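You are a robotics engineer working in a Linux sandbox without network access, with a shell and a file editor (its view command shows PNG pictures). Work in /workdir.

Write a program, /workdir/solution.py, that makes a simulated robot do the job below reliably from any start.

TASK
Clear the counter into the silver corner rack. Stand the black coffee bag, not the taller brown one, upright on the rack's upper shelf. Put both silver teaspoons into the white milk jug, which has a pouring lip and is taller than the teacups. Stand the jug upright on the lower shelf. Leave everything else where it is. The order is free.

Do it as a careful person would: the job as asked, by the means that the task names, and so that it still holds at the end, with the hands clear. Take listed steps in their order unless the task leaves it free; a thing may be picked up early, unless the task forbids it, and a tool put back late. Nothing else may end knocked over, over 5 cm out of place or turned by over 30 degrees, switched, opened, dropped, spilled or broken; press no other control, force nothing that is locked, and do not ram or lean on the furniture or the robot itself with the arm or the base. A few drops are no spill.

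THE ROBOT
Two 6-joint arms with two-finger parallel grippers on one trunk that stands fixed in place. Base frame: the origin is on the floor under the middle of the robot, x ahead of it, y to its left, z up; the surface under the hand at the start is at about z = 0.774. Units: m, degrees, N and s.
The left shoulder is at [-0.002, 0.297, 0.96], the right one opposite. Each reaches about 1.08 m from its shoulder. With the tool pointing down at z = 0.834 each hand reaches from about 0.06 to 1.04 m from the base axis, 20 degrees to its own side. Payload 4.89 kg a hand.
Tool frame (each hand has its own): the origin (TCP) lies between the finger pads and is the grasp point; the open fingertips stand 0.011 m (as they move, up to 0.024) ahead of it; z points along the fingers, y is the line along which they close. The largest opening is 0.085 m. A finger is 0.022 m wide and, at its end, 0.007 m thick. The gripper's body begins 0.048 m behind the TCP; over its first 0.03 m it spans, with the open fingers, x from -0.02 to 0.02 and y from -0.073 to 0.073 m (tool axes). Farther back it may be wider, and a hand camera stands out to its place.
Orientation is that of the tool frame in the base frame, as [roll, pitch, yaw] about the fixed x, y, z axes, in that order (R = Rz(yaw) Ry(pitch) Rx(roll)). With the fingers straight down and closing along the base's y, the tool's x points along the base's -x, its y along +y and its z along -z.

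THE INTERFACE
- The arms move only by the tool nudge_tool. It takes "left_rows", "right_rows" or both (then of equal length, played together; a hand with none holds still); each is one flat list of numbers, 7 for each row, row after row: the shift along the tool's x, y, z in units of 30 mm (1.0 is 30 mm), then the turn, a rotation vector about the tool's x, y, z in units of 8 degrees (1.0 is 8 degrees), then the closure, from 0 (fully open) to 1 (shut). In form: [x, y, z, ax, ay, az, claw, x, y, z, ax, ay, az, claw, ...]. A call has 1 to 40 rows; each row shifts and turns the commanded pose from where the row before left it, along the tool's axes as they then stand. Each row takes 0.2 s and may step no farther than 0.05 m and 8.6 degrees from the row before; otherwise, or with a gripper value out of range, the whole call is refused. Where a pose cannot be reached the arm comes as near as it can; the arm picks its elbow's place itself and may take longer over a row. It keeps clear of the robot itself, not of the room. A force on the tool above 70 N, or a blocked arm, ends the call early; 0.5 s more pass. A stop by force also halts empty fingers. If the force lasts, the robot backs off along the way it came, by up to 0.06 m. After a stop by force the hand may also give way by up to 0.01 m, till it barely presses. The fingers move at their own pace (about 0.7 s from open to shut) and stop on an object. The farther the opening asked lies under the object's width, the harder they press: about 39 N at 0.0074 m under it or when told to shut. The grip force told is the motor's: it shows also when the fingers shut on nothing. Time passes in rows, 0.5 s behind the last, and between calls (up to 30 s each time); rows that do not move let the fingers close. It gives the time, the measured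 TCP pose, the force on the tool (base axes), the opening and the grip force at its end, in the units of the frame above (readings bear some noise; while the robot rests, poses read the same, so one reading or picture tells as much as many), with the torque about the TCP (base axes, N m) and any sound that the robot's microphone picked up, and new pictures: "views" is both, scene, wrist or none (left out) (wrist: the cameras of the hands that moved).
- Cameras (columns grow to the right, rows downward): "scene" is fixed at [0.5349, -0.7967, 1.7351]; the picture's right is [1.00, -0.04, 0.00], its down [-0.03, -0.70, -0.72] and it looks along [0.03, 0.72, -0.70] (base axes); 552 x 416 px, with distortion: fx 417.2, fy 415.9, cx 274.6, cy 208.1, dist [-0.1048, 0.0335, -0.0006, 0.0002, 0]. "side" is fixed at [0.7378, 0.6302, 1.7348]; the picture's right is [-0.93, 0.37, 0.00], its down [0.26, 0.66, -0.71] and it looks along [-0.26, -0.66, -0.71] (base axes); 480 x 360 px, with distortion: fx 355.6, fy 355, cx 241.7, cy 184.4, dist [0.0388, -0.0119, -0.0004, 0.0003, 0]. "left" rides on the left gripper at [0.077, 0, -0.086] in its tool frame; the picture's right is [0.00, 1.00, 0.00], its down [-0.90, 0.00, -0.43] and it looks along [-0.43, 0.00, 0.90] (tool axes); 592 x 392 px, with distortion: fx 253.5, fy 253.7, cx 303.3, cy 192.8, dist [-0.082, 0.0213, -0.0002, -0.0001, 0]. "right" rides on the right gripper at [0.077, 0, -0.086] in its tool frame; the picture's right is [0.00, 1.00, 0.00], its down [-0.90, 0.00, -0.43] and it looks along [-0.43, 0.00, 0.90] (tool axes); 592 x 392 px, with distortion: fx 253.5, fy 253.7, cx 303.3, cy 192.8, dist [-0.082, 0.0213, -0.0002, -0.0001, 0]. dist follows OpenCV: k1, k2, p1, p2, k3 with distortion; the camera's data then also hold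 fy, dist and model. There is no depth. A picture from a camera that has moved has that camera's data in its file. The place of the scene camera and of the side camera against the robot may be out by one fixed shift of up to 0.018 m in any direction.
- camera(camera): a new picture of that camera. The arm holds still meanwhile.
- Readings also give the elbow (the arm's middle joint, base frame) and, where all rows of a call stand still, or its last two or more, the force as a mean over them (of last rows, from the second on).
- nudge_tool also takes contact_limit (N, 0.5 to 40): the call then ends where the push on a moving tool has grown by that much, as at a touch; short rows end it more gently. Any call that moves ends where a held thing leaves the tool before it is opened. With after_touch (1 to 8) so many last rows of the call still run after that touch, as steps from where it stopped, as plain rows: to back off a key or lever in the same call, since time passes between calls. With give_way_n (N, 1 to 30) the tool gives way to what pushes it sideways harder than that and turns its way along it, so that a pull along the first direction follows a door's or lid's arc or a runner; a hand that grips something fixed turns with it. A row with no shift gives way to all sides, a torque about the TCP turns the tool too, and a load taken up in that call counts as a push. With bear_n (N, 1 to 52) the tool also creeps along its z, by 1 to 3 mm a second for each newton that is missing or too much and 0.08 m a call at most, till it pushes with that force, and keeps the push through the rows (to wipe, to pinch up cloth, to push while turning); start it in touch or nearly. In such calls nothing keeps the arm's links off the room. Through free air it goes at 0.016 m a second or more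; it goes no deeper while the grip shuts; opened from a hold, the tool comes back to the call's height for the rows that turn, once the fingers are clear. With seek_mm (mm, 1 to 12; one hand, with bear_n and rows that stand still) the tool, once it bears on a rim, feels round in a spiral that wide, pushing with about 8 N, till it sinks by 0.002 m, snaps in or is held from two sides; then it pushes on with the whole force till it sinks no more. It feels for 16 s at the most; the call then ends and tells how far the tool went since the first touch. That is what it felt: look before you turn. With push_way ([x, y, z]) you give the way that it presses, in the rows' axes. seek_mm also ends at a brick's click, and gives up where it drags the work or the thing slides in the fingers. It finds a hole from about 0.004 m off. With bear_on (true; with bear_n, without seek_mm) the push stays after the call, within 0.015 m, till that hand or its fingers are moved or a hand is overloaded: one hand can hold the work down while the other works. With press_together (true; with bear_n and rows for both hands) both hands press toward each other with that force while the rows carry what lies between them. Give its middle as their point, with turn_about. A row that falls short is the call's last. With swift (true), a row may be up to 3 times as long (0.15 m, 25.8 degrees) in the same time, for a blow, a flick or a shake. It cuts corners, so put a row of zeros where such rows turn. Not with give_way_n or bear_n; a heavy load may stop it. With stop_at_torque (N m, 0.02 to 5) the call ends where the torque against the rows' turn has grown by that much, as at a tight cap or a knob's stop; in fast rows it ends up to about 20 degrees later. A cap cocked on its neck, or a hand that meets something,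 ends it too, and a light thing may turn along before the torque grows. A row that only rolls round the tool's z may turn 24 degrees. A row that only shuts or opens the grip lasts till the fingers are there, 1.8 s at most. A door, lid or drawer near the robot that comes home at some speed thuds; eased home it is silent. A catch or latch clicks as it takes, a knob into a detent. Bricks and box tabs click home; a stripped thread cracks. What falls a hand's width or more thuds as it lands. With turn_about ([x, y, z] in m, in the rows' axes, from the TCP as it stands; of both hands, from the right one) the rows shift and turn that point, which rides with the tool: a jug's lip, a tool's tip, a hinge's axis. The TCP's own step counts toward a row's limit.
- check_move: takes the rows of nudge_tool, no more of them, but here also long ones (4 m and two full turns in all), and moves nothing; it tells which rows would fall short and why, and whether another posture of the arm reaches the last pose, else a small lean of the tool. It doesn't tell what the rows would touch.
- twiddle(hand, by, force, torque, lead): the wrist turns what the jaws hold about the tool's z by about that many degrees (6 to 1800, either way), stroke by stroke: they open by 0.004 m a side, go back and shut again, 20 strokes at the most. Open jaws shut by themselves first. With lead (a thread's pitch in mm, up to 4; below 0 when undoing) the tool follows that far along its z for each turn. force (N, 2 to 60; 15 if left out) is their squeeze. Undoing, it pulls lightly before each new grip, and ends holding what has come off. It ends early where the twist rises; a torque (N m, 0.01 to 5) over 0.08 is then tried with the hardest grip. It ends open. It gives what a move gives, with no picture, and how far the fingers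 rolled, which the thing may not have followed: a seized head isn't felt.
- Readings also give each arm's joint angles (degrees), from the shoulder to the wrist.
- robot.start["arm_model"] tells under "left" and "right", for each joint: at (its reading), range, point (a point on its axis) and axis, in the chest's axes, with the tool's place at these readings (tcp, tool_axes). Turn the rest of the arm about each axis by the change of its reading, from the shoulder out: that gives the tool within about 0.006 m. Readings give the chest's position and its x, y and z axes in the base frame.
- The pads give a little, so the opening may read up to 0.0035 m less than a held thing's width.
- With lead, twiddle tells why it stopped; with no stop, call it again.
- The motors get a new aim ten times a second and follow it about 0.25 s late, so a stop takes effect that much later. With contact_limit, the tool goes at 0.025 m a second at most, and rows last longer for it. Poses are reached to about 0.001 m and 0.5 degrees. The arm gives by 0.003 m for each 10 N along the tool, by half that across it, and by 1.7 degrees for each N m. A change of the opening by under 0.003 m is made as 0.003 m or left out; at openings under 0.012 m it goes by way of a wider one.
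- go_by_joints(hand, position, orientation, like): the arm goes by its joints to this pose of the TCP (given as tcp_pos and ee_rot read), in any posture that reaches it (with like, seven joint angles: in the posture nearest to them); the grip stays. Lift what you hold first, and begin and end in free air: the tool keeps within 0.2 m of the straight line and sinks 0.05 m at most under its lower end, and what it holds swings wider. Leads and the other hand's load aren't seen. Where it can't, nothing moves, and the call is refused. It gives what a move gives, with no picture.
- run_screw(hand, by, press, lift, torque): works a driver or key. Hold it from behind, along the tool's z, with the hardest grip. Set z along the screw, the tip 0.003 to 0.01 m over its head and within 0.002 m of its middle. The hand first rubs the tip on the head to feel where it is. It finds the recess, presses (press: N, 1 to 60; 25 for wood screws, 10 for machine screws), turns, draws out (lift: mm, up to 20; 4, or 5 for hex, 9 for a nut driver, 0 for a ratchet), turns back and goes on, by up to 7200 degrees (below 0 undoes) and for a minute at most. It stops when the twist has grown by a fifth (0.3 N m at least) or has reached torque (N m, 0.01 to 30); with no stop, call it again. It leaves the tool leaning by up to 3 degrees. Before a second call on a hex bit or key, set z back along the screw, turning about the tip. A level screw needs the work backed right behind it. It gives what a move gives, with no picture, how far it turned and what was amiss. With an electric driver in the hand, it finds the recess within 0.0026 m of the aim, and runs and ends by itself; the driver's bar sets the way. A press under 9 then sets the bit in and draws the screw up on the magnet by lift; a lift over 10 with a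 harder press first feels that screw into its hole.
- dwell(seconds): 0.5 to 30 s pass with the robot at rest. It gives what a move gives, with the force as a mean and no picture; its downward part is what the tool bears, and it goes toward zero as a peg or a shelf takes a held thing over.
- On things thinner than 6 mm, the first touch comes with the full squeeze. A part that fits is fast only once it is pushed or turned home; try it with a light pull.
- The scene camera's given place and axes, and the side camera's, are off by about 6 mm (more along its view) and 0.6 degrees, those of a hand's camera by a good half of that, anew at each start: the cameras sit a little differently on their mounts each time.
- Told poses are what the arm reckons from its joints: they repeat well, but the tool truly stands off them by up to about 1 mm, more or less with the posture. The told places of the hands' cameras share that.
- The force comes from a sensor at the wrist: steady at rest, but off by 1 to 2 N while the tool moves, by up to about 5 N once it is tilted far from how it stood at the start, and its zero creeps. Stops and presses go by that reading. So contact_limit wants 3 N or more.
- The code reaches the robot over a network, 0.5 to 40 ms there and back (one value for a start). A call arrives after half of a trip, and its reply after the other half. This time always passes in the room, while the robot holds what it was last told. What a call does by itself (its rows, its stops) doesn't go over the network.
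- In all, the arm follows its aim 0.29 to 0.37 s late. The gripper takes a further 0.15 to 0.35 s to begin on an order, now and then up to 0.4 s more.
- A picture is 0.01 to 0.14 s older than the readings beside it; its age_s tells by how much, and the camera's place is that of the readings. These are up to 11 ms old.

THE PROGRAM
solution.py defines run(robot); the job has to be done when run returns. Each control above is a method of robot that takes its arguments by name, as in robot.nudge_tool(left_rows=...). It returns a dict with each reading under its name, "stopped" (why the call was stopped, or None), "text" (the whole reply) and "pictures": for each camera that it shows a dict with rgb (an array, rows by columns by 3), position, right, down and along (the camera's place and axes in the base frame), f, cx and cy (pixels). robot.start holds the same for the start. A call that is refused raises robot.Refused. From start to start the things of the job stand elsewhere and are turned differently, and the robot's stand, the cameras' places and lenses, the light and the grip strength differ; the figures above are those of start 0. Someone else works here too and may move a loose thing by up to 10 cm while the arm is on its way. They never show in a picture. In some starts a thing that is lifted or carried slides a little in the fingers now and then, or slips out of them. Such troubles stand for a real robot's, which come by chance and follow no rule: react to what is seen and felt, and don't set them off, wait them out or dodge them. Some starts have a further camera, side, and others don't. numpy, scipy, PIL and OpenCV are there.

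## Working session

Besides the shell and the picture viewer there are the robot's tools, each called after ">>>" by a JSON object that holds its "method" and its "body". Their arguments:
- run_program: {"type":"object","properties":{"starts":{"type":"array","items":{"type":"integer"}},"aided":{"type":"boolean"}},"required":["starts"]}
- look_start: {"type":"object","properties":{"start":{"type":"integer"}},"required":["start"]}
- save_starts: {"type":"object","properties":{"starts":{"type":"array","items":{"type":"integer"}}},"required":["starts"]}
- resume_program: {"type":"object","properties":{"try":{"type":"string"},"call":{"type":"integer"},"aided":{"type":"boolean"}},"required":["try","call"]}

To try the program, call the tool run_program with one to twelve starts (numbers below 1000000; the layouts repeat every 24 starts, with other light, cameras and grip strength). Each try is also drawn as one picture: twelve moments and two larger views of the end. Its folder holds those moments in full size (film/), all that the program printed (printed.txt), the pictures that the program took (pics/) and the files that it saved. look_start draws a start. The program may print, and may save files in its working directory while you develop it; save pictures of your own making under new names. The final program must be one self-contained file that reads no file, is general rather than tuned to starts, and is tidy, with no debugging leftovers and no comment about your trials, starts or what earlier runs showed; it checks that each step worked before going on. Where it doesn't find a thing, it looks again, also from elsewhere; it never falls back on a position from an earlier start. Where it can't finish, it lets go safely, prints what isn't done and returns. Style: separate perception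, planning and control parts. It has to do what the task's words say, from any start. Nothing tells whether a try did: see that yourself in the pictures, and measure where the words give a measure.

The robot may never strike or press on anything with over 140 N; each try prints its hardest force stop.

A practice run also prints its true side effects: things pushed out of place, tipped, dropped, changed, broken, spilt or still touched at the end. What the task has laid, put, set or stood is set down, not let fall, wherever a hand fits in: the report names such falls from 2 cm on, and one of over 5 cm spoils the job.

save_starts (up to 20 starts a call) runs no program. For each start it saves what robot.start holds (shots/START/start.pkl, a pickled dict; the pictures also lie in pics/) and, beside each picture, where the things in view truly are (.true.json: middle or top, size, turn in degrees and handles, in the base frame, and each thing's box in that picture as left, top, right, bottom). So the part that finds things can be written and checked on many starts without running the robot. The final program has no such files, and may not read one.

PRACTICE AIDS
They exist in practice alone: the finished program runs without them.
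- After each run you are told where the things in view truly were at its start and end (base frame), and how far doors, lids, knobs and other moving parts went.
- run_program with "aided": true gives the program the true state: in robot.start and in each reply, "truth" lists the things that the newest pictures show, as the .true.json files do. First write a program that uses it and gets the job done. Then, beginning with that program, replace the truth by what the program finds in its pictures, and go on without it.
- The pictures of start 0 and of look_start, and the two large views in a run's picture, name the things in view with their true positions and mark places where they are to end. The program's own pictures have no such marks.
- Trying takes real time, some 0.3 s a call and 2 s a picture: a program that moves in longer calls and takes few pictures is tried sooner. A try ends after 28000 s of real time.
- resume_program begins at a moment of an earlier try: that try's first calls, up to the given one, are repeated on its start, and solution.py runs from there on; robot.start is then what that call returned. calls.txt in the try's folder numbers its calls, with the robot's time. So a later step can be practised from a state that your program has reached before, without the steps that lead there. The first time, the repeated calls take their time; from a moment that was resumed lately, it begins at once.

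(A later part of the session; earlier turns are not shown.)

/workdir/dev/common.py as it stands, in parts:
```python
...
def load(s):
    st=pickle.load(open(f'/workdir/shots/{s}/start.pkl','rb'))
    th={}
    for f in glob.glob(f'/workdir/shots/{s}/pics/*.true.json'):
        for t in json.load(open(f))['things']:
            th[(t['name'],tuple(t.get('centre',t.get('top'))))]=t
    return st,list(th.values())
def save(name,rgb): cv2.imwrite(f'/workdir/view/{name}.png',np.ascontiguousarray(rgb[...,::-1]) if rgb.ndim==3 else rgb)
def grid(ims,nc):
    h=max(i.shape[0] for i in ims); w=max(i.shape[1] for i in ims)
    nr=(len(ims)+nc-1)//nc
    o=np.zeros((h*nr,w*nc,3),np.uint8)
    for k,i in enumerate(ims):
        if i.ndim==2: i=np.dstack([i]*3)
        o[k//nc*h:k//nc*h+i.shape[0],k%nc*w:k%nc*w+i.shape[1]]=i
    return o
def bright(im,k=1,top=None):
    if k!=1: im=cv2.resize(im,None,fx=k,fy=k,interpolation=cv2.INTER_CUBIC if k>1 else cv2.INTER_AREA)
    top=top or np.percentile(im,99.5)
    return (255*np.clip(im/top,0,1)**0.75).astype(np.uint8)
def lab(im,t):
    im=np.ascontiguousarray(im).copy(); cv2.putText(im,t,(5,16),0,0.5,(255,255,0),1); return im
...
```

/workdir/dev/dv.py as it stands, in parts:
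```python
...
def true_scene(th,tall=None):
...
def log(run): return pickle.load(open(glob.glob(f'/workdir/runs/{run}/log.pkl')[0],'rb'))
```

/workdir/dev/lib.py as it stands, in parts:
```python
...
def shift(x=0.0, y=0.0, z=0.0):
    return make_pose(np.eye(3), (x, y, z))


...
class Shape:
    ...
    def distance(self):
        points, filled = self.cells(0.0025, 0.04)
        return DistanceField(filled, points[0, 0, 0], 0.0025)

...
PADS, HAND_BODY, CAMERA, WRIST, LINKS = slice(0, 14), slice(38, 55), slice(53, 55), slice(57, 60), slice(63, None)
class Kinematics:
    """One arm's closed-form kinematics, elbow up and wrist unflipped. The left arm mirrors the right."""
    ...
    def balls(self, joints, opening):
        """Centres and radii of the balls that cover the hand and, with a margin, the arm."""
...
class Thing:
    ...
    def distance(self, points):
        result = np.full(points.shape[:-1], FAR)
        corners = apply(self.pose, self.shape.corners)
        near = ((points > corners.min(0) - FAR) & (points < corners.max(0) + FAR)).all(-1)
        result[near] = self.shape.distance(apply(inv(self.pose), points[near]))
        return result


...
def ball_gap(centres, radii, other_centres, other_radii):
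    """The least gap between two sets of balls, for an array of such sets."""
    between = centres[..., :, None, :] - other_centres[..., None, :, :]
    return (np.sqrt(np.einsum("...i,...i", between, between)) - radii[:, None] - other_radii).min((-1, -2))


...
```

```bash
cd /workdir; cat dev/parts/70* dev/aid1.py dev/common.py dev/dv.py dev/build.sh dev/fake.py
```

```text
# =============================================================================
# Control
# =============================================================================

ROW_SHIFT, ROW_TURN, ROWS_PER_CALL = 0.03, 8.0, 40
# The longest shift and turn of one row.
BRISK, STEADY, SLOW, CREEP = (0.042, 7.5), (0.022, 5.0), (0.005, 2.0), (0.001, 1.0)


class Trouble(Exception):
    """A step did not work out."""


def pace(leg, speed):
    """One pose for each row along a leg, easing in and out."""
    steps = np.array([gap(a, b) for a, b in zip(leg, leg[1:])])
    progress = np.r_[0.0, np.cumsum((steps / speed).max(1) + 1e-9)]
    ramp = 3.0 if speed[0] > SLOW[0] else 1.0
    for count in itertools.count(1):
        shares = np.minimum(np.minimum(np.arange(count) + 1, count - np.arange(count)) / ramp, 1.0)
        if shares.sum() >= progress[-1]:
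            break
    places = np.interp(np.cumsum(shares) / shares.sum() * progress[-1], progress, np.arange(len(leg)))
    firsts = np.minimum(places.astype(int), len(leg) - 2)
    return [leg[i] @ twist(untwist(inv(leg[i]) @ leg[i + 1]) * (place - i)) for i, place in zip(firsts, places)]


class Arm:
    """Moves one arm and reads its sensors."""

    def __init__(self, robot, hand):
        self.robot, self.hand = robot, hand
        self.reading = robot.start
        self.kinematics = Kinematics(hand, robot.start["arm_model"][hand], shift(*robot.start["chest position"]))
        self.asked_opening = min(self.opening, MAX_OPENING)

    @property
    def pose(self):
        axes = Rotation.from_euler("xyz", self.reading[f"{self.hand}_ee_rot"], degrees=True).as_matrix()
        return make_pose(axes, self.reading[f"{self.hand}_tcp_pos"])

    @property
    def joints(self):
        return np.delete(self.reading[f"{self.hand}_joint angles"], 2)

    @property
    def opening(self):
        return self.reading[f"{self.hand}_opening"]

    @property
    def force(self):
        return np.array(self.reading[f"{self.hand}_ft_force"])

    def _play(self, steps, **options):
        """Send tool-frame steps as rows; gives why the robot stopped, or None."""
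        closure = 1.0 - self.asked_opening / MAX_OPENING
        rows = [[*(step[:3] / ROW_SHIFT), *(step[3:] / ROW_TURN), closure] for step in steps]
        for first in range(0, len(rows), ROWS_PER_CALL):
            numbers = [float(value) for row in rows[first:first + ROWS_PER_CALL] for value in row]
            try:
                self.reading = self.robot.nudge_tool(**{f"{self.hand}_rows": numbers}, **options)
            except self.robot.Refused as refusal:
                raise Trouble(f"the {self.hand} arm refused a move: {refusal}") from refusal
            if self.reading["stopped"]:
                return self.reading["stopped"]
        return None

    def follow(self, legs, speed, touch=None):
        """Follow legs of tool poses, up to a touch of that force if one is given; gives why it stopped, or None."""
        lead_in = glide(self.pose, legs[0][0])
        if gap(lead_in[0], lead_in[-1])[0] > 0.003 or gap(lead_in[0], lead_in[-1])[1] > 1.0:
            legs = [lead_in, *legs]
        poses = [self.pose] + [pose for leg in legs for pose in pace(leg, speed)]
        steps = [untwist(inv(a) @ b) for a, b in zip(poses, poses[1:])]
        return self._play(steps, contact_limit=touch) if touch else self._play(steps + [np.zeros(6)])

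    def move(self, goal, speed, touch=None):
        return self.follow([glide(self.pose, goal)], speed, touch)

    def set_opening(self, opening):
        self.asked_opening = float(np.clip(opening, 0.0, MAX_OPENING))
        self._play([np.zeros(6)] * 3)


import pickle, traceback
np.set_printoptions(precision=4,suppress=True,linewidth=200)
CLUT=[(-.24,-.16,.08,.021),(-.28,-.35,.08,.021),(-.27,-.57,.08,.021),(-.30,.28,.055,.03),(-.27,.42,.045,.046),(-.25,.6,.11,.025),(0,.3,.1,.062),(.03,.46,.05,.08)]
def true_pose(t):
    if 'top' in t: return shift(*t['top'])@shift(z=-SHELF_HEIGHTS['lower' if 'lower' in t['name'] else 'upper'])@turn('z',t['yaw']+90)
    if 'size' not in t:
        c=np.array(t['corners']); k=max(range(4),key=lambda k:(norm((c[k]-c[k-1])[:2])>.108)*10+c[k,2]+c[k-1,2])
        return shift(*t['centre'][:2],2*t['centre'][2]-t['top_z'])@turn('z',bearing((c[k]+c[k-1])/2-c.mean(0))-90)
    P=shift(*t['centre'])@turn('z',t['yaw'])@shift(z=-t['size'][2]/2)
    return P@shift(-.019) if t['name']=='milk jug' else P
def look_from(eye,target):
    d=np.subtract(eye,target)
    return min((aim_camera(target,bearing(d),math.degrees(math.acos(unit(d)[2])),np.array(norm(d)),r) for r in (0,90,180,270)),key=lambda T:T[0,0])
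class Dev:
    def __init__(s,robot):
        s.robot=robot; s.arms={h:Arm(robot,h) for h in HANDS}; s.scene=Scene(); s.log=[]
    def snap(s,cam,tag):
        r=s.robot.camera(camera=cam)
        s.log.append(dict(tag=tag,cam=cam,pic=r['pictures'][cam],truth=r.get('truth'),arms={h:(a.pose,a.joints,a.opening) for h,a in s.arms.items()}))
        return r.get('truth')
    def say(s,a,tag,stop=None):
        r=a.reading; h=a.hand
        print(f"  {r['time']:.1f} {h} {tag} p",r[h+'_tcp_pos'],'F',r[h+'_ft_force'],r[h+'_torque'],'open',a.opening,r[h+'_grip_force'],stop or '',[l for l in r['text'].split('\n') if 'sound' in l or 'heard' in l] or '')
    def space(s,h,parked=False):
        o=s.arms['left' if h=='right' else 'right']
        return Space(s.scene,s.arms[h].kinematics,o.kinematics.balls(s.home(o) if parked else o.joints,MAX_OPENING))
    def home(s,a): return a.kinematics.inverse(shift(.37,-.57*a.kinematics.mirror[1,1],1.3)@TOOL_DOWN)
    def travel(s,a,q,load=None,speed=BRISK):
        legs=plan_travel(s.space(a.hand),a.joints,q,a.asked_opening,load)
        if legs is None: raise Trouble('no path')
        stop=a.follow(legs,speed)
        if stop or np.abs(a.joints-q).max()>2: s.say(a,f'TRAVEL OFF {a.joints-q}',stop)
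    def truth_of(s,thing,tr,near):
        c=[t for t in tr if t['name']==thing.shape.name.replace('black ','') and t.get('size',[0]*3)[2]<.25]
        return min(c,key=lambda t:norm(t['centre']-near)) if c else None
    def inhand(s,a,thing,grip,tag,cam=None):
        P=a.pose@inv(grip); c=apply(P,(.019 if 'jug' in thing.shape.name else 0,0,{'t':.007,'b':.116,'m':.05}[thing.shape.name[0]]))
        t=s.truth_of(thing,s.snap(cam or a.hand,tag+' '+thing.shape.name),c); s.log[-1]['expect']=P
        if t and 'size' not in t: print('     ',tag,'off mm (bag frame)',np.round((t['centre']-c)@P[:3,:3]*1000),'y',np.round(np.sort(apply(inv(P),np.array(t['corners']))[:,1])*1000),'top',round(t['top_z']-P[2,3],3))
        elif t: print('     ',tag,'off mm',np.round((t['centre']-c)*1000),'yaw',t['yaw'],round(bearing(P[:3,0])),'tilt',t['tilt'],round(tilt(P)))
        return t
    def survey(s):
        tr=list(s.robot.start['truth'])
        for h in HANDS: s.log.append(dict(tag='start',cam=h,pic=s.robot.start['pictures'][h],truth=tr,arms={h:(a.pose,a.joints,a.opening) for h,a in s.arms.items()}))
        s.travel(s.arms['right'],s.home(s.arms['right'])); s.snap('right','survey')
        for h,a in s.arms.items():
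            M=a.kinematics.mirror
            for x,y,z,yaw,lean in [(.68,-.40,1.24,0,28),(.56,-.18,1.18,20,4),(.46,-.08,1.22,25,40)]:
                s.travel(a,a.kinematics.inverse(M@shift(x,y,z)@turn('z',yaw)@turn('y',-lean)@TOOL_DOWN@M)); s.snap(h,'survey')
            s.travel(a,s.home(a))
            if h=='left': s.snap(h,'survey')
        tr=s.snap('scene','survey')
        if 'side' in s.robot.start['pictures']: tr=tr+s.snap('side','survey')
        th=list({(t['name'],tuple(t.get('centre',t.get('top')))):t for t in tr}.values())
        rack=true_pose([t for t in th if 'lower' in t['name']][0]); z=rack[2,3]
        T={'rack':Thing(RACK,rack),'brown':Thing(BROWN_BAG,rack@shift(.088,-.435)@turn('z',-90)),'spoons':[]}
        for t in s.robot.start['truth']:
            if t['name']=='coffee bag' and t['size'][2]<.25: T['bag']=Thing(BAG,true_pose(t))
            if t['name']=='milk jug': T['jug']=Thing(JUG,true_pose(t))
            if t['name']=='teaspoon': T['spoons'].append(Thing(SPOON,true_pose(t)))
        P=lattice(np.arange(.1,1.3,.005),np.arange(-.9,.9,.005),z+np.arange(0,.2,.005)); Q=apply(inv(rack),P); f=np.zeros(P.shape[:3],bool)
        for x,y,r,h in CLUT: f|=(np.hypot(Q[...,0]-x,Q[...,1]-y)<r)&(Q[...,2]<h)
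        s.scene=Scene(z,rack@shift(.143),[T[k] for k in('rack','brown','bag','jug')]+T['spoons'],DistanceField(f,P[0,0,0],.005),DistanceField((f|(Q[...,0]<-.645)|(Q[...,0]>.14)|(Q[...,1]>.76)|((Q[...,0]<-.46)&(Q[...,1]<-.44)))[:,:,:1],P[0,0,0],.005))
        s.T=T
    def bring(s,thing,grips,goal_of,ignore=None):
        for attempt in range(5):
            s.scene=s.scene.without(thing); goal=goal_of()
            sp={h:s.space(h,True).without(ignore) for h in HANDS}; src=on_counter(thing.pose)
            if ignore: sp={h:replace(x,scene=replace(x.scene,things=x.scene.things+[Thing(LOW,ignore.pose)])) for h,x in sp.items()}
            p=plan_transfer(sp,grips,src,goal)
            if p.cost>10:
                via=leading_on(sp,grips,stopovers(s.scene,thing),goal); v=plan_transfer(sp,grips,src,via)
                if v.cost+4<p.cost: p=v
                if p.hand is None and thing.shape is BAG: p=plan_transfer({h:replace(x,scene=replace(x.scene,wall=x.scene.wall@shift(.02))) for h,x in sp.items()},bag_hooks(),src,goal); print('HOOK')
            print(thing.shape.name,'plan',p.hand,round(p.cost,1),'final' if p.goal is goal else 'via')
            s.scene.things.append(thing)
            if p.hand is None: return
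            a=s.arms[p.hand]; o=s.arms['left' if p.hand=='right' else 'right']; K=a.kinematics; g=p.grip
            if np.abs(o.joints-s.home(o)).max()>3: s.travel(o,s.home(o))
            a.asked_opening=g.opening
            if attempt==0:
                v=plan_viewpoints(s.space(a.hand),a.joints,g.opening,thing.middle[None],.25 if thing.shape is not BAG else .36,45,thing)
                if v: s.travel(a,v[0][1]); s.snap(a.hand,'look '+thing.shape.name)
            s.travel(a,K.inverse(thing.pose@g.entries[0,0]))
            t=s.truth_of(thing,s.snap(a.hand,'pre '+thing.shape.name),thing.middle)
            if not t or norm(t['centre']-thing.middle)>.04: t=s.truth_of(thing,s.snap('scene','lost'),thing.middle)
            d=gap(thing.pose,true_pose(t)); thing.pose=true_pose(t); thing.pose[2,3]=s.scene.counter
            if d[0]>.01 or d[1]>5: print('   MOVED',d); continue
            E=thing.pose@g.entries[0]
            for e in E:
                over=((apply(e,np.vstack(hand_parts(g.opening)))-s.scene.wall[:3,3])@s.scene.wall[:3,0]).max()+.001
                if over>0:
                    if not hasattr(s,'felt'):
                        n=s.scene.wall[:3,0]; x=shift(*-n*(over+.012))@e; a.move(x,STEADY); st=a.move(shift(*n*.03)@x,CREEP,3); s.felt=(a.pose[:3,3]-x[:3,3])@n-.013; print('WALL at',.143+s.felt,st); s.scene.wall=s.scene.wall@shift(s.felt); over-=s.felt
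                    e[:3,3]-=s.scene.wall[:3,0]*over
            G=E[-1]
            if thing.shape is SPOON:
                a.move(shift(z=.005)@G,STEADY); st=a.move(shift(z=-.005)@G,CREEP,3); a.move(shift(z=.0005)@a.pose,CREEP)
            elif len(E)==5:
                for e in E[1:]: st=a.move(e,SLOW,8); s.say(a,'hook',st); s.inhand(a,thing,inv(thing.pose)@a.pose,'hook')
            else: st=a.move(G,(.012,3))
            a.set_opening(0); grip=inv(thing.pose)@a.pose if thing.shape is SPOON else g.poses[0]; F=a.force; o0=a.opening
            s.scene=s.scene.without(thing)
            st=a.follow([glide_through([a.pose,shift(z=.003)@thing.pose@grip,shift(z=.07)@thing.pose@grip])],(.012,3)); print('   lifted',o0,a.opening,a.reading[a.hand+'_grip_force'],'dF',(a.force-F).round(1),st or ''); t=s.inhand(a,thing,grip,'lifted')
            def lost(st):
                if (a.opening<.002 and thing.shape is not BAG) or st:
                    a.set_opening(g.opening); s.snap(a.hand,'lost'); s.travel(a,s.home(a)); tr=s.snap('scene','lost'); t=s.truth_of(thing,tr,thing.middle); print('   LOST',t)
                    thing.pose=true_pose(t); s.scene.things.append(thing); return True
            if lost(st): continue
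            c=leaving(sp[a.hand],g,p.goal)[:,0]; i=c.argmin(); G=p.goal.poses[i]@grip; way=[shift(*w)@G for w in p.goal.ways[i][::-1]]
            load=apply(inv(grip),(HANGING_BAG if thing.shape is BAG else thing.shape).skin[::1 if thing.shape is SPOON else 3])
            if thing.shape is SPOON: legs=plan_travel(s.space(a.hand),a.joints,K.inverse(way[0]),.008,load)
            else: legs=plan_level_carry(s.space(a.hand),a.pose,way[0],grips.width,load)
            if legs is None: raise Trouble('no carry')
            st=a.follow(legs,STEADY); print('   carried',a.opening,st or ''); s.inhand(a,thing,grip,'carried')
            if lost(st): continue
            if gap(a.pose,way[0])[0]>.01: raise Trouble(a.reading['text'])
            way[-1]=shift(z=.03 if thing.shape is BAG else .012)@G
            st=a.follow([glide(x,y) for x,y in zip(way,way[1:])],SLOW,5)
            if st: s.say(a,'over',st)
            st=a.move(shift(z=-.012)@G,CREEP,3); print(f'   down dz {a.pose[2,3]-G[2,3]:.4f}',bool(st))
            if thing.shape is BAG: s.inhand(a,thing,grip,'down'); a.move(shift(z=-.004)@a.pose@inv(grip)@g.exits[0,0],SLOW)
            a.set_opening(g.opening)
            st=a.move(a.pose@shift(z=-BACK_OFF),(.012,3)); t=s.inhand(a,thing,inv(p.goal.poses[i])@a.pose,'left')
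            if p.goal is goal and thing.shape is SPOON: return
            thing.pose=true_pose(t); s.scene.things.append(thing)
            if p.goal is goal: return
LOW=Shape('x',JUG.parts[:2]+JUG.parts[5:])
def run(robot):
    d=Dev(robot)
    try:
        d.survey(); T=d.T
        d.bring(T['bag'],bag_grips(),lambda:fitting_places(d.scene,HANGING_BAG,on_shelf(T['rack'].pose,'upper',BAG)))
        def injug():
            t=d.truth_of(T['jug'],d.snap('scene','jug'),T['jug'].middle)
            if t and gap(T['jug'].pose,true_pose(t))[0]>.002: print('  JUG MOVED',gap(T['jug'].pose,true_pose(t))); T['jug'].pose=true_pose(t)
            return in_jug(T['jug'].pose)
        for sp in T['spoons']: d.bring(sp,spoon_grips(),injug,T['jug'])
        T['jug'].shape=FULL_JUG
        d.bring(T['jug'],jug_grips(),lambda:fitting_places(d.scene,FULL_JUG,on_shelf(T['rack'].pose,'lower',JUG)))
        for a in d.arms.values(): d.travel(a,d.home(a))
        d.snap('scene','end')
    except Exception: print(traceback.format_exc())
    finally: pickle.dump(d.log,open('log.pkl','wb'))
import pickle, json, glob, numpy as np, cv2
def load(s):
    st=pickle.load(open(f'/workdir/shots/{s}/start.pkl','rb'))
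    th={}
    for f in glob.glob(f'/workdir/shots/{s}/pics/*.true.json'):
        for t in json.load(open(f))['things']:
            th[(t['name'],tuple(t.get('centre',t.get('top'))))]=t
    return st,list(th.values())
def save(name,rgb): cv2.imwrite(f'/workdir/view/{name}.png',np.ascontiguousarray(rgb[...,::-1]) if rgb.ndim==3 else rgb)
def grid(ims,nc):
    h=max(i.shape[0] for i in ims); w=max(i.shape[1] for i in ims)
    nr=(len(ims)+nc-1)//nc
    o=np.zeros((h*nr,w*nc,3),np.uint8)
    for k,i in enumerate(ims):
        if i.ndim==2: i=np.dstack([i]*3)
        o[k//nc*h:k//nc*h+i.shape[0],k%nc*w:k%nc*w+i.shape[1]]=i
    return o
def bright(im,k=1,top=None):
    if k!=1: im=cv2.resize(im,None,fx=k,fy=k,interpolation=cv2.INTER_CUBIC if k>1 else cv2.INTER_AREA)
    top=top or np.percentile(im,99.5)
    return (255*np.clip(im/top,0,1)**0.75).astype(np.uint8)
def lab(im,t):
    im=np.ascontiguousarray(im).copy(); cv2.putText(im,t,(5,16),0,0.5,(255,255,0),1); return im
np.set_printoptions(precision=4,suppress=True,linewidth=160)
from common import *
from lib import *
def true_pose(t):
    if 'top' in t: return shift(*t['top'])@shift(z=-SHELF_HEIGHTS['lower' if 'lower' in t['name'] else 'upper'])@turn('z',t['yaw']+90)
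    P=shift(*t['centre'])@turn('z',t['yaw'])@shift(z=-t['size'][2]/2)
    return P@shift(-.019) if t['name']=='milk jug' else P
def draw(v,items,k=2,crop=None,pad=20):
    im=bright((v.colour*100).clip(0,255).astype(np.uint8),k); allp=[]
    for sh,P,col in items:
        if sh is RACK:
            for part in sh.parts:
                cv2.polylines(im,[cv2.convexHull(np.round((v.project(apply(P,part))+.5)*k-.5).astype(np.int32))],True,col,1)
            allp.append(v.project(apply(P,sh.corners))); continue
        o=outline(v,sh,P,3); px=v.project(apply(P,o.points)); allp.append(px)
        for p in px: cv2.circle(im,tuple(int(a) for a in np.round((p+.5)*k-.5)),1 if k>1.5 else 0,col,-1)
    if crop:
        px=np.vstack(allp).clip(0,v.grey.shape[::-1]); c=(px.min(0)+px.max(0))/2; r=(px.max(0)-px.min(0)).max()/2+pad; s=crop/(2*r*k)
        im=cv2.warpAffine(im,np.array([[s,0,-(c[0]-r)*k*s],[0,s,-(c[1]-r)*k*s]]),(crop,crop),flags=cv2.INTER_LINEAR)
    return im
CLUT=[(-.24,-.16,.08,.021),(-.28,-.35,.08,.021),(-.27,-.57,.08,.021),(-.30,.28,.055,.03),(-.27,.42,.045,.046),(-.25,.6,.11,.025),(0,.3,.1,.062),(.03,.46,.05,.08)]
def true_scene(th,tall=None):
    rack=true_pose([t for t in th if 'lower' in t['name']][0]); z=rack[2,3]
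    T={'rack':Thing(RACK,rack),'brown':Thing(BROWN_BAG,rack@shift(.088,-.435)@turn('z',-90)),'spoons':[]}
    for t in th:
        if t['name']=='coffee bag' and t['size'][2]<.25: T['bag']=Thing(BAG,true_pose(t))
        if t['name']=='milk jug': T['jug']=Thing(FULL_JUG,true_pose(t))
        if t['name']=='teaspoon': T['spoons'].append(Thing(SPOON,true_pose(t)))
    P=lattice(np.arange(.1,1.3,.005),np.arange(-.9,.9,.005),z+np.arange(0,.2,.005)); Q=apply(inv(rack),P); f=np.zeros(P.shape[:3],bool)
    for x,y,r,h in CLUT: f|=(np.hypot(Q[...,0]-x,Q[...,1]-y)<r)&(Q[...,2]<(tall or h))
    return Scene(z,rack@shift(.143),[T[k] for k in('rack','brown','bag','jug') if k in T]+T['spoons'],DistanceField(f,P[0,0,0],.005),DistanceField((f|(Q[...,0]<-.645)|(Q[...,0]>.14)|(Q[...,1]>.76)|((Q[...,0]<-.46)&(Q[...,1]<-.44)))[:,:,:1],P[0,0,0],.005)),T
def log(run): return pickle.load(open(glob.glob(f'/workdir/runs/{run}/log.pkl')[0],'rb'))
#!/bin/bash
# build.sh [extra dev files appended]  -> /workdir/solution.py ; lib.py is always the plain build
cd /workdir/dev; cat parts/*.py > lib.py
if [ "$1" != "-" ]; then cat lib.py "$@" > ../solution.py; fi
"""kinematic stand-in for quick syntax/logic checks"""
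import sys,importlib.util
from dv import *
class Fake:
    class Refused(Exception): pass
    def __init__(s,n):
        s.start,s.th=load(n); s.start['truth']=s.th; s.r=dict(s.start); s.r['stopped']=None
        s.K={h:Kinematics(h,s.start['arm_model'][h],shift(*s.start['chest position'])) for h in HANDS}
        s.T={h:make_pose(Rotation.from_euler('xyz',s.start[h+'_ee_rot'],degrees=True).as_matrix(),s.start[h+'_tcp_pos']) for h in HANDS}
    def camera(s,camera): return dict(pictures=s.start['pictures'],truth=s.th)
    def nudge_tool(s,**k):
        for h in HANDS:
            if h+'_rows' not in k: continue
            for r in np.reshape(k[h+'_rows'],(-1,7)):
                assert norm(r[:3])*.03<=.05 and norm(r[3:6])*8<=8.6,r
                s.T[h]=s.T[h]@twist(np.r_[r[:3]*.03,r[3:6]*8]); s.r['time']+=.2
            s.r[h+'_tcp_pos']=s.T[h][:3,3].round(4).tolist(); s.r[h+'_ee_rot']=Rotation.from_matrix(s.T[h][:3,:3]).as_euler('xyz',degrees=True)
            s.r[h+'_joint angles']=np.insert(s.K[h].inverse(s.T[h]),2,0); s.r[h+'_opening']=max(.008,.085*(1-r[6]))
        return dict(s.r)
if __name__=='__main__':
    sp=importlib.util.spec_from_file_location('sol','/workdir/solution.py'); m=importlib.util.module_from_spec(sp); sys.modules['sol']=m; sp.loader.exec_module(m)
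    import os; os.chdir('/tmp'); m.run(Fake(int(sys.argv[1])))
```

```bash
cd /workdir; for s in 1 3 5; do echo == $s; cat runs/008_start$s/printed.txt | cut -c1-260 | head -40; done; ls runs/008_start1 runs/008_start1/film
```

```text
== 1
HOOK
black coffee bag plan right 21.7 final
WALL at 0.1442850707245811 stopped in row 17 (right hand): the force on the tool changed by as much as was asked; the commanded pose now lies on the row's line, as far along as the tool got
  47.7 right hook p [0.9481, -0.3054, 0.9889] F [-1.9, 1.1, -1.7] [0.0, -0.25, -0.04] open 0.0852 0.1  
      hook off mm [ 0.  0. -1.] yaw -92.0 -92 tilt 0 0
  49.6 right hook p [0.9468, -0.3053, 0.9614] F [-0.5, 0.5, -0.6] [-0.01, -0.2, -0.02] open 0.0852 0.0  
      hook off mm (bag frame) [-1. 18. -3.] y [-42. -42.  50.  50.] top 0.228
  52.6 right hook p [0.9263, -0.3046, 0.9762] F [-0.5, 1.4, 0.0] [-0.11, -0.15, -0.1] open 0.0852 0.3  
      hook off mm (bag frame) [-1. 16. -3.] y [-42. -42.  46.  46.] top 0.23
  55.7 right hook p [0.92, -0.3094, 0.9645] F [-0.9, 2.5, 1.7] [-0.32, -0.17, -0.07] open 0.0852 0.1 stopped in row 12 (right hand): the force on the tool changed by as much as was asked; the commanded pose now lies on the row's line, as far along as the tool 
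      hook off mm (bag frame) [ 2. 15. -6.] y [-42. -42.  45.  47.] top 0.216
   lifted 0.0 0.0 0.0 dF [-11.8   5.7  -1.3] stopped in row 10 (right hand): the force on the tool passed its limit at 113 N (the readings are from after the stop); the commanded pose is now the measured one
      lifted off mm (bag frame) [  2.  10. -63.] y [-55. -50.  44.  47.] top 0.164
  72.2 right TRAVEL OFF [ 0.6251  4.1708 -5.6224 -2.7517  0.2     0.6251] p [0.384, -0.5816, 1.3152] F [0.4, 0.5, 0.4] [-0.07, 0.05, 0.01] open 0.0852 0.0  
   LOST {'name': 'coffee bag', 'centre': [0.958, -0.309, 0.878], 'corners': [[0.988, -0.368, 0.944], [0.992, -0.251, 0.945], [0.901, -0.248, 0.765], [0.897, -0.365, 0.765]], 'top_z': 0.991}
HOOK
black coffee bag plan None inf via
teaspoon plan left 5.0 final
   lifted 0.0 0.0 25.3 dF [ 0.1 -0.2 -0.5] 
      lifted off mm [-69.  31. -70.] yaw -112.0 -117 tilt 18 0
   LOST {'name': 'teaspoon', 'centre': [0.288, 0.145, 0.772], 'size': [0.14, 0.029, 0.014], 'yaw': -112.0, 'tilt': 18, 'foot_top_z': [0.76, 0.783], 'handles': [[0.296, 0.163, 0.772]]}
teaspoon plan right 7.2 via
   lifted 0.0068 0.0 25.3 dF [ 0.  -0.6  0. ] stopped in row 9 (right hand): the held thing left the tool; the commanded pose is now the measured one
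      lifted off mm [ 16.  28. -70.] yaw -105.0 -112 tilt 5 0
   LOST {'name': 'teaspoon', 'centre': [0.304, 0.173, 0.772], 'size': [0.14, 0.029, 0.014], 'yaw': -105.0, 'tilt': 5, 'foot_top_z': [0.763, 0.78], 'handles': [[0.309, 0.191, 0.771]]}
teaspoon plan right 7.2 via
   lifted 0.0068 0.0068 31.0 dF [ 0.5  0.3 -1.7] 
      lifted off mm [ 0. -1. -0.] yaw -105.0 -105 tilt 3 0
   carried 0.0068 
      carried off mm [-2.  1.  0.] yaw 90.0 90 tilt 3 0
   down dz 0.0001 True
      left off mm [-1.  2.  0.] yaw 90.0 90 tilt 3 0
teaspoon plan right 5.0 final
   lifted 0.0075 0.0075 31.9 dF [-0.1 -0.2 -0.2] 
      lifted off mm [-1.  0. -0.] yaw 90.0 90 tilt 3 0
   carried 0.0 stopped in row 9 (right hand): the held thing left the tool; the commanded pose is now the measured one
      carried off mm [-25. -11. -99.] yaw 119.0 102 tilt 13 31
   LOST {'name': 'teaspoon', 'centre': [0.409, 0.158, 0.772], 'size': [0.14, 0.029, 0.014], 'yaw': 119.0, 'tilt': 13, 'foot_top_z': [0.761, 0.782], 'handles': [[0.418, 0.142, 0.772]]}
teaspoon plan right 5.0 final
   lifted 0.0075 0.0075 31.3 dF [-0.3  0.5 -1. ] 
== 3
black coffee bag plan right 3.1 via
   lifted 0.0016 0.0019 23.4 dF [ 1.  -0.1 -3.5] 
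      lifted off mm (bag frame) [ 1. -6. -6.] y [-45. -45.  27.  28.] top 0.229
   carried 0.0024 
      carried off mm (bag frame) [-1. -6. -6.] y [-46. -42.  26.  29.] top 0.231
   down dz 0.0078 True
      down off mm (bag frame) [ 6. -6. -6.] y [-48. -42.  24.  29.] top 0.229
      left off mm (bag frame) [ 2. 16. -3.] y [-47. -40.  53.  59.] top 0.227
black coffee bag plan right 2.9 final
   lifted 0.0016 0.0016 22.9 dF [ 0.2 -0.3 -2.8] 
      lifted off mm (bag frame) [ -6. -10.  -5.] y [-52. -44.  16.  26.] top 0.234
   carried 0.0011 
      carried off mm (bag frame) [-11. -10.  -4.] y [-58. -41.   4.  28.] top 0.236
   down dz -0.0065 True
      down off mm (bag frame) [-17. -10.   4.] y [-53. -43.   1.  27.] top 0.244
      left off mm (bag frame) [31. 68. 39.] y [ -7.  57.  62. 120.] top 0.275
teaspoon plan right 5.1 final
   lifted 0.0076 0.0 22.7 dF [-1.3 -0.2 -0.6] stopped in row 8 (right hand): the held thing left the tool; the commanded pose is now the measured one
      lifted off mm [  7.  -4. -71.] yaw 152.0 151 tilt 3 0
   LOST {'name': 'teaspoon', 'centre': [0.441, -0.051, 0.779], 'size': [0.14, 0.029, 0.014], 'yaw': 152.0, 'tilt': 0, 'foot_top_z': [0.772, 0.786], 'handles': [[0.458, -0.06, 0.779]]}
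teaspoon plan left 5.1 final
   lifted 0.0 0.0 23.9 dF [ 0.5  0.  -0.5] 
      lifted off mm [-60.  36. -71.] yaw 152.0 152 tilt 0 0
   LOST {'name': 'teaspoon', 'centre': [0.381, -0.015, 0.779], 'size': [0.14, 0.029, 0.014], 'yaw': 152.0, 'tilt': 0, 'foot_top_z': [0.772, 0.786], 'handles': [[0.399, -0.024, 0.779]]}
teaspoon plan right 5.1 final
   lifted 0.0076 0.0076 29.3 dF [ 0.5  0.3 -1.9] 
      lifted off mm [ 0. -0.  0.] yaw 152.0 152 tilt 0 0
   carried 0.0076 
      carried off mm [-0.  1.  3.] yaw -84.0 -92 tilt 88 86
   down dz -0.0005 True
      left off mm [ 2. 20. -1.] yaw -92.0 -94 tilt 74 86
teaspoon plan left 5.1 final
   lifted 0.0076 0.0076 28.7 dF [ 0.8 -0.1 -1.1] 
      lifted off mm [-0. -1. -0.] yaw 14.0 14 tilt 0 0
   carried 0.0073 
      carried off mm [-2. -2.  7.] yaw 21.0 45 tilt 90 86
   down dz -0.0030 True
      left off mm [-12. -14.   0.] yaw 16.0 46 tilt 78 86
milk jug plan left 5.5 final
   lifted 0.0697 0.0683 24.3 dF [-1.1 -0.4 -3. ] 
== 5
black coffee bag plan right 3.2 via
   lifted 0.0015 0.0015 35.1 dF [-0.3  1.6 -2.8] 
      lifted off mm (bag frame) [ -8.  -3. -18.] y [-40. -39.  28.  33.] top 0.225
   carried 0.0015 
      carried off mm (bag frame) [  2.  -5. -30.] y [-48. -39.  25.  34.] top 0.208
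   down dz -0.0128 False
      down off mm (bag frame) [-2. 16. -3.] y [-39. -34.  54.  59.] top 0.209
      left off mm (bag frame) [-10. 140. -74.] y [ 15.  17. 256. 259.] top 0.084
black coffee bag plan right 3.7 via
   lifted 0.0 0.0 33.3 dF [-0.6  1.2  0.2] 
      lifted off mm (bag frame) [   1.    1. -143.] y [-119. -117.  124.  124.] top 0.015
   carried 0.0 
      carried off mm (bag frame) [  17. -113. -144.] y [-231. -231.   10.   12.] top 0.014
   down dz -0.0123 False
      down off mm (bag frame) [  17. -113.  -61.] y [-231. -231.   10.   12.] top 0.097
      left off mm (bag frame) [  17. -112.  -74.] y [-231. -230.   10.   12.] top 0.084
black coffee bag plan right 3.7 via
   lifted 0.0 0.0 29.1 dF [ 0.   0.8 -0.1] 
      lifted off mm (bag frame) [  -1.    0. -143.] y [-119. -118.  124.  124.] top 0.014
   carried 0.0 
      carried off mm (bag frame) [  19. -112. -143.] y [-231. -231.   11.   12.] top 0.015
   down dz -0.0128 False
      down off mm (bag frame) [  18. -112.  -60.] y [-231. -230.   10.   12.] top 0.097
      left off mm (bag frame) [  17. -112.  -74.] y [-231. -230.   10.   12.] top 0.084
black coffee bag plan right 3.7 via
   lifted 0.0 0.0 32.7 dF [ 0.3  0.7 -0.6] 
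      lifted off mm (bag frame) [   1.    1. -144.] y [-118. -117.  125.  125.] top 0.014
   carried 0.0 
      carried off mm (bag frame) [  17. -113. -143.] y [-231. -231.   10.   12.] top 0.015
   down dz -0.0120 False
      down off mm (bag frame) [  17. -113.  -61.] y [-232. -231.    9.   12.] top 0.096
      left off mm (bag frame) [  17. -112.  -74.] y [-231. -230.   10.   12.] top 0.084
black coffee bag plan right 3.7 via
   lifted 0.0 0.0 32.2 dF [ 0.3  0.5 -0.3] 
      lifted off mm (bag frame) [   1.    1. -143.] y [-119. -117.  124.  124.] top 0.015
   carried 0.0 
      carried off mm (bag frame) [  15. -112. -144.] y [-231. -230.   10.   13.] top 0.014
   down dz -0.0116 False
      down off mm (bag frame) [  17. -112.  -62.] y [-231. -230.   10.   13.] top 0.096
      left off mm (bag frame) [  17. -112.  -74.] y [-231. -230.   10.   12.] top 0.084
runs/008_start1:
calls.txt
film
film.png
log.pkl
pics
printed.txt
solution.py

runs/008_start1/film:
00_0s.png
01_25s.png
02_53s.png
03_80s.png
04_105s.png
05_121s.png
06_131s.png
07_167s.png
08_193s.png
09_228s.png
10_274s.png
11_311s.png
```

View /workdir/start0/pics/000_scene.png

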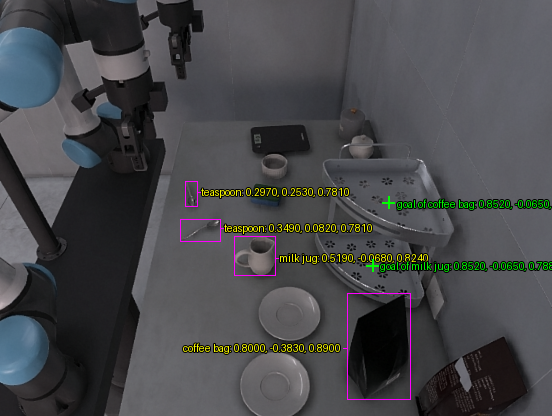

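```bash
cd /workdir/dev; export OMP_NUM_THREADS=1; cat > t12.py <<'E'
from dv import *
import sys
L=log(sys.argv[1]); key=sys.argv[2]
ims=[lab(bright(np.asarray(e['pic']['rgb'])),f"{i} {e['tag']} {e['cam']}") for i,e in enumerate(L) if key in e['tag'] or (len(sys.argv)>3 and str(i) in sys.argv[3:])][:12]
save('a',grid(ims,3))
E
python3 t12.py 008_start1 bag 20 21
```

```text
(no output)
```

View /workdir/view/a.png

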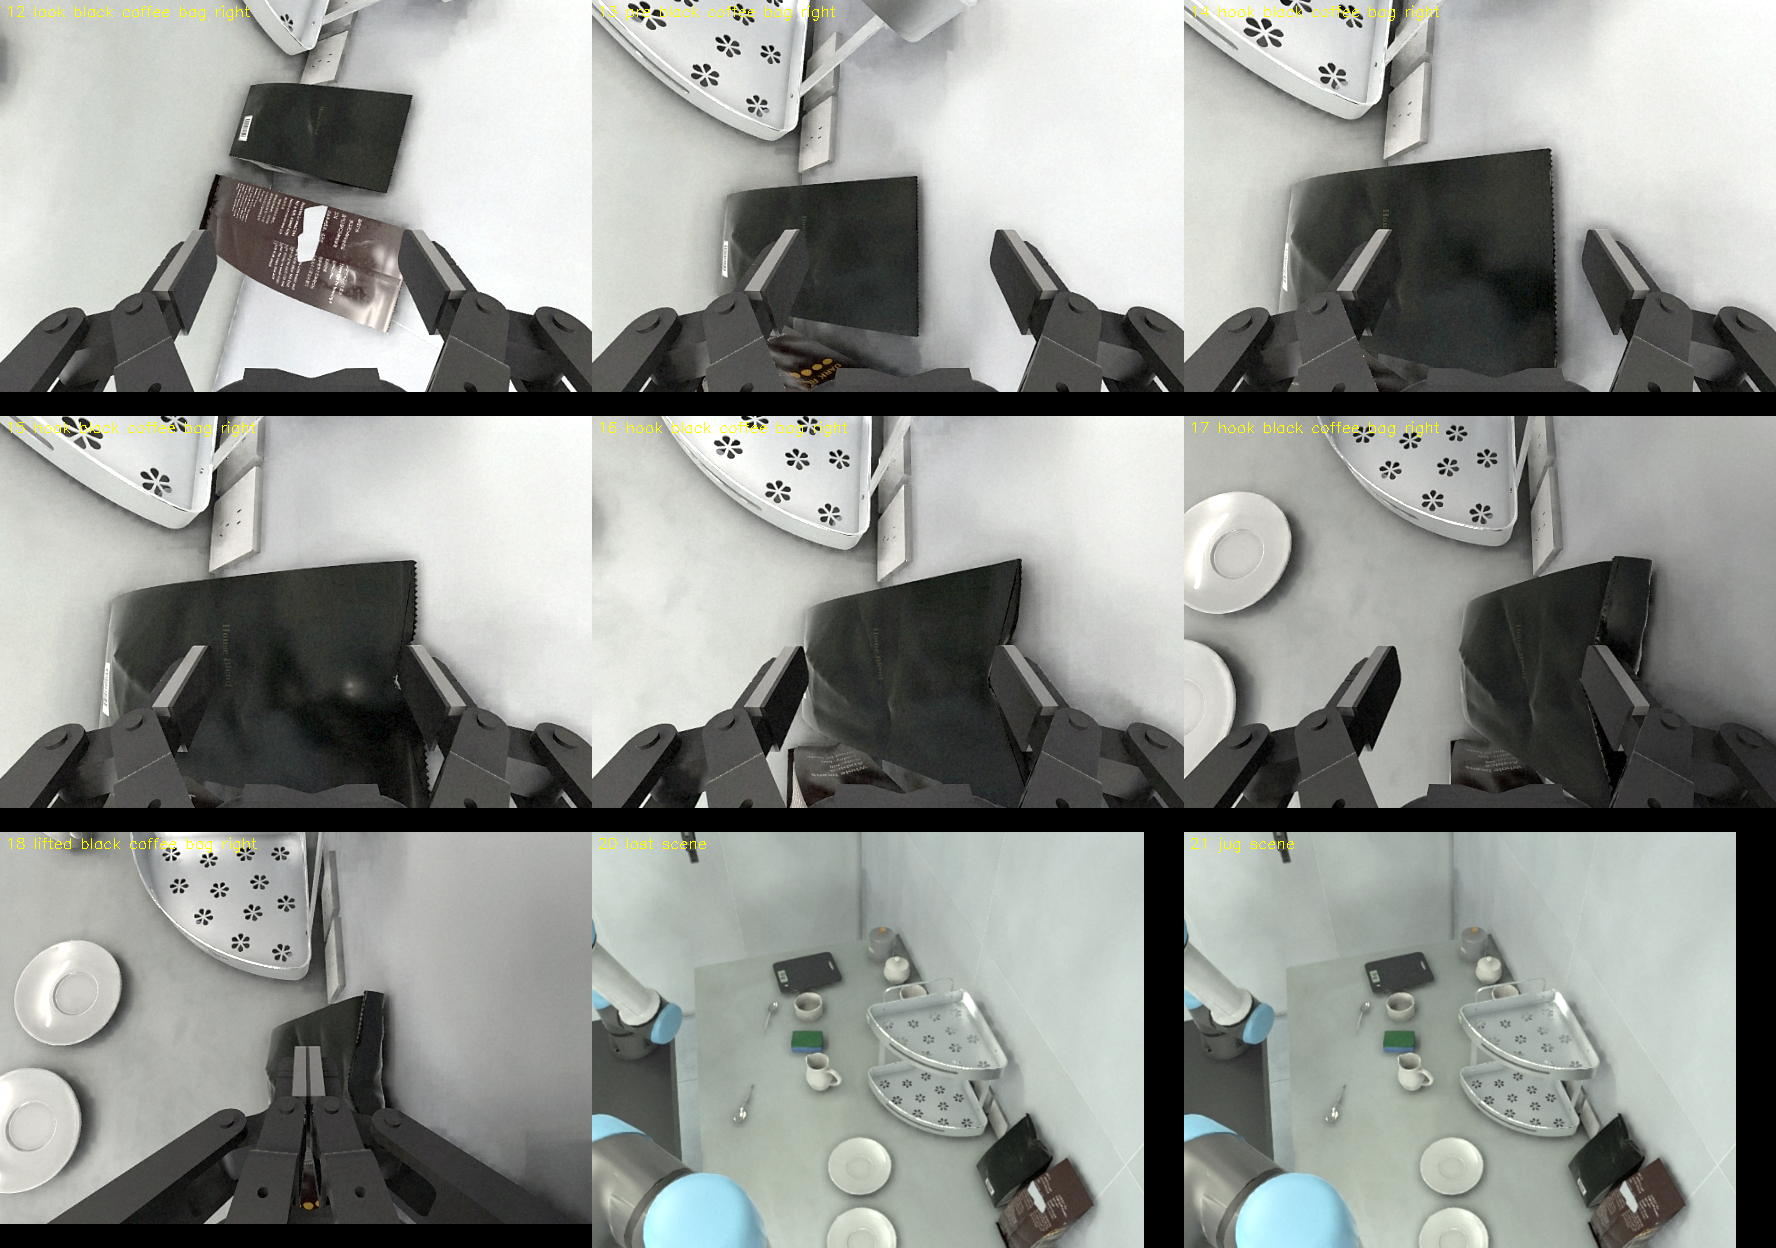

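```bash
cd /workdir/dev; export OMP_NUM_THREADS=1; cat > t13.py <<'E'
from dv import *
L=log('008_start1'); st,th=load(1); sc,T=true_scene(th)
K=Kinematics('right',st['arm_model']['right'],shift(*st['chest position']))
for i in (14,15,16,17,18):
    P,q,o=L[i]['arms']['right']; c,r=K.balls(q,o)
    w=(sc.wall[:3,3]-c)@sc.wall[:3,0]-r
    print(i,L[i]['tag'],P[:3,3],q, 'z',P[:3,2],'x',P[:3,0])
    k=np.argsort(w)[:4]; print('  wall',k,w[k],c[k[0]])
    for n in('rack','brown'):
        d=T[n].distance(c)-r; k=d.argmin(); print('  ',n,k,d[k])
    print('  self',ball_gap(c[HAND_BODY],r[HAND_BODY],c[LINKS],r[LINKS]),ball_gap(c[CAMERA],r[CAMERA],c[WRIST],r[WRIST]))
E
python3 t13.py; grep -n "" ../runs/008_start1/calls.txt | sed -n 25,50p | cut -c1-200
```

```text
14 hook black coffee bag [ 0.9481 -0.3054  0.9889] [-11.9  46.5  71.5 156.6  48.4  80.2] z [ 0.5942  0.5526 -0.5844] x [-0.378   0.8332  0.4035]
  wall [ 0 18  2  6] [0.0009 0.0055 0.0063 0.0069] [ 0.9879 -0.3091  1.0144]
   rack 69 0.0050000000000000044
   brown 69 0.0050000000000000044
  self 0.11630115447769734 0.1391116466935035
15 hook black coffee bag [ 0.9468 -0.3053  0.9614] [-12.   48.4  72.8 160.2  48.   80.5] z [ 0.5955  0.5582 -0.5777] x [-0.3797  0.8293  0.4099]
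  wall [ 0 18  2  6] [0.0019 0.0068 0.0074 0.008 ] [ 0.9868 -0.3093  0.9874]
   rack 69 0.0050000000000000044
   brown 69 0.0050000000000000044
  self 0.11527272214210432 0.13935747264872178
16 hook black coffee bag [ 0.9263 -0.3046  0.9762] [-11.3  46.   62.4 124.6  52.2  79.4] z [ 0.3364  0.558  -0.7586] x [-0.1868  0.8291  0.527 ]
  wall [18 28 20 12] [0.0044 0.0087 0.0151 0.0159] [ 0.9783 -0.3379  1.0263]
   rack 69 0.0050000000000000044
   brown 69 0.0050000000000000044
  self 0.12161293703953313 0.13769022835823036
17 hook black coffee bag [ 0.92   -0.3094  0.9645] [-11.   54.4  41.2  92.   55.1  79.3] z [ 0.0581  0.5709 -0.819 ] x [0.0057 0.8201 0.5721]
  wall [18 28 20 30] [-0.0034 -0.003   0.0008  0.0012] [ 0.986  -0.3429  0.9941]
   rack 69 0.0050000000000000044
   brown 69 0.0050000000000000044
  self 0.11944630906144413 0.13676267729963773
18 lifted black coffee bag [ 0.9352 -0.3082  1.0232] [-10.8  56.9  28.4  83.   54.7  81.8] z [ 0.0771  0.573  -0.8159] x [0.0328 0.8165 0.5764]
  wall [32 22 30 20] [-0.003  -0.0029  0.0105  0.0106] [ 0.9857 -0.3403  1.0825]
   rack 69 0.0050000000000000044
   brown 69 0.0050000000000000044
  self 0.1179511600205792 0.1381167779567392
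25:25 46.9 s nudge_tool
26:26 47.7 s nudge_tool
27:27 47.7 s camera
28:28 49.6 s nudge_tool
29:29 49.6 s camera
30:30 52.6 s nudge_tool
31:31 52.6 s camera
32:32 55.7 s nudge_tool
33:33 55.7 s camera
34:34 58.0 s nudge_tool
35:35 60.4 s nudge_tool
36:36 60.4 s camera
37:37 67.3 s nudge_tool
38:38 67.3 s camera
39:39 72.2 s nudge_tool
40:40 72.2 s camera
41:41 79.9 s camera
42:42 81.6 s nudge_tool
43:43 85.9 s nudge_tool
44:44 86.0 s camera
45:45 89.4 s nudge_tool
46:46 89.4 s camera
47:47 91.5 s nudge_tool
48:48 93.7 s nudge_tool
49:49 94.7 s nudge_tool
50:50 96.3 s nudge_tool
```

View /workdir/runs/008_start1/film/02_53s.png

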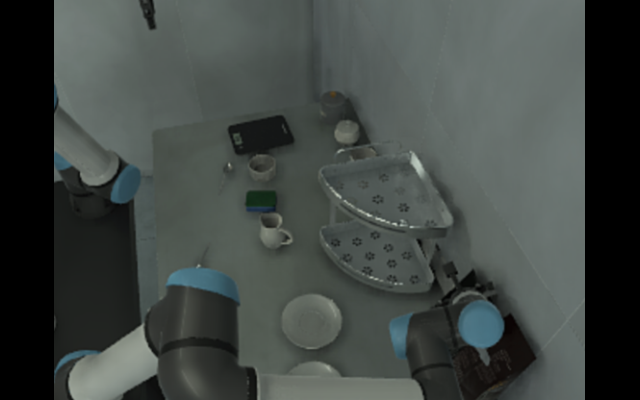

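```bash
cd /workdir/dev; export OMP_NUM_THREADS=1
python3 - <<'E'
from dv import *
L=log('008_start3')
ims=[lab(bright(np.asarray(e['pic']['rgb'])),f"{i} {e['tag']} {e['cam']}") for i,e in enumerate(L) if 'bag' in e['tag'] or e['tag']=='end']
save('a',bright(grid(ims[1:13],3),0.8))
E
```

```text
(no output)
```

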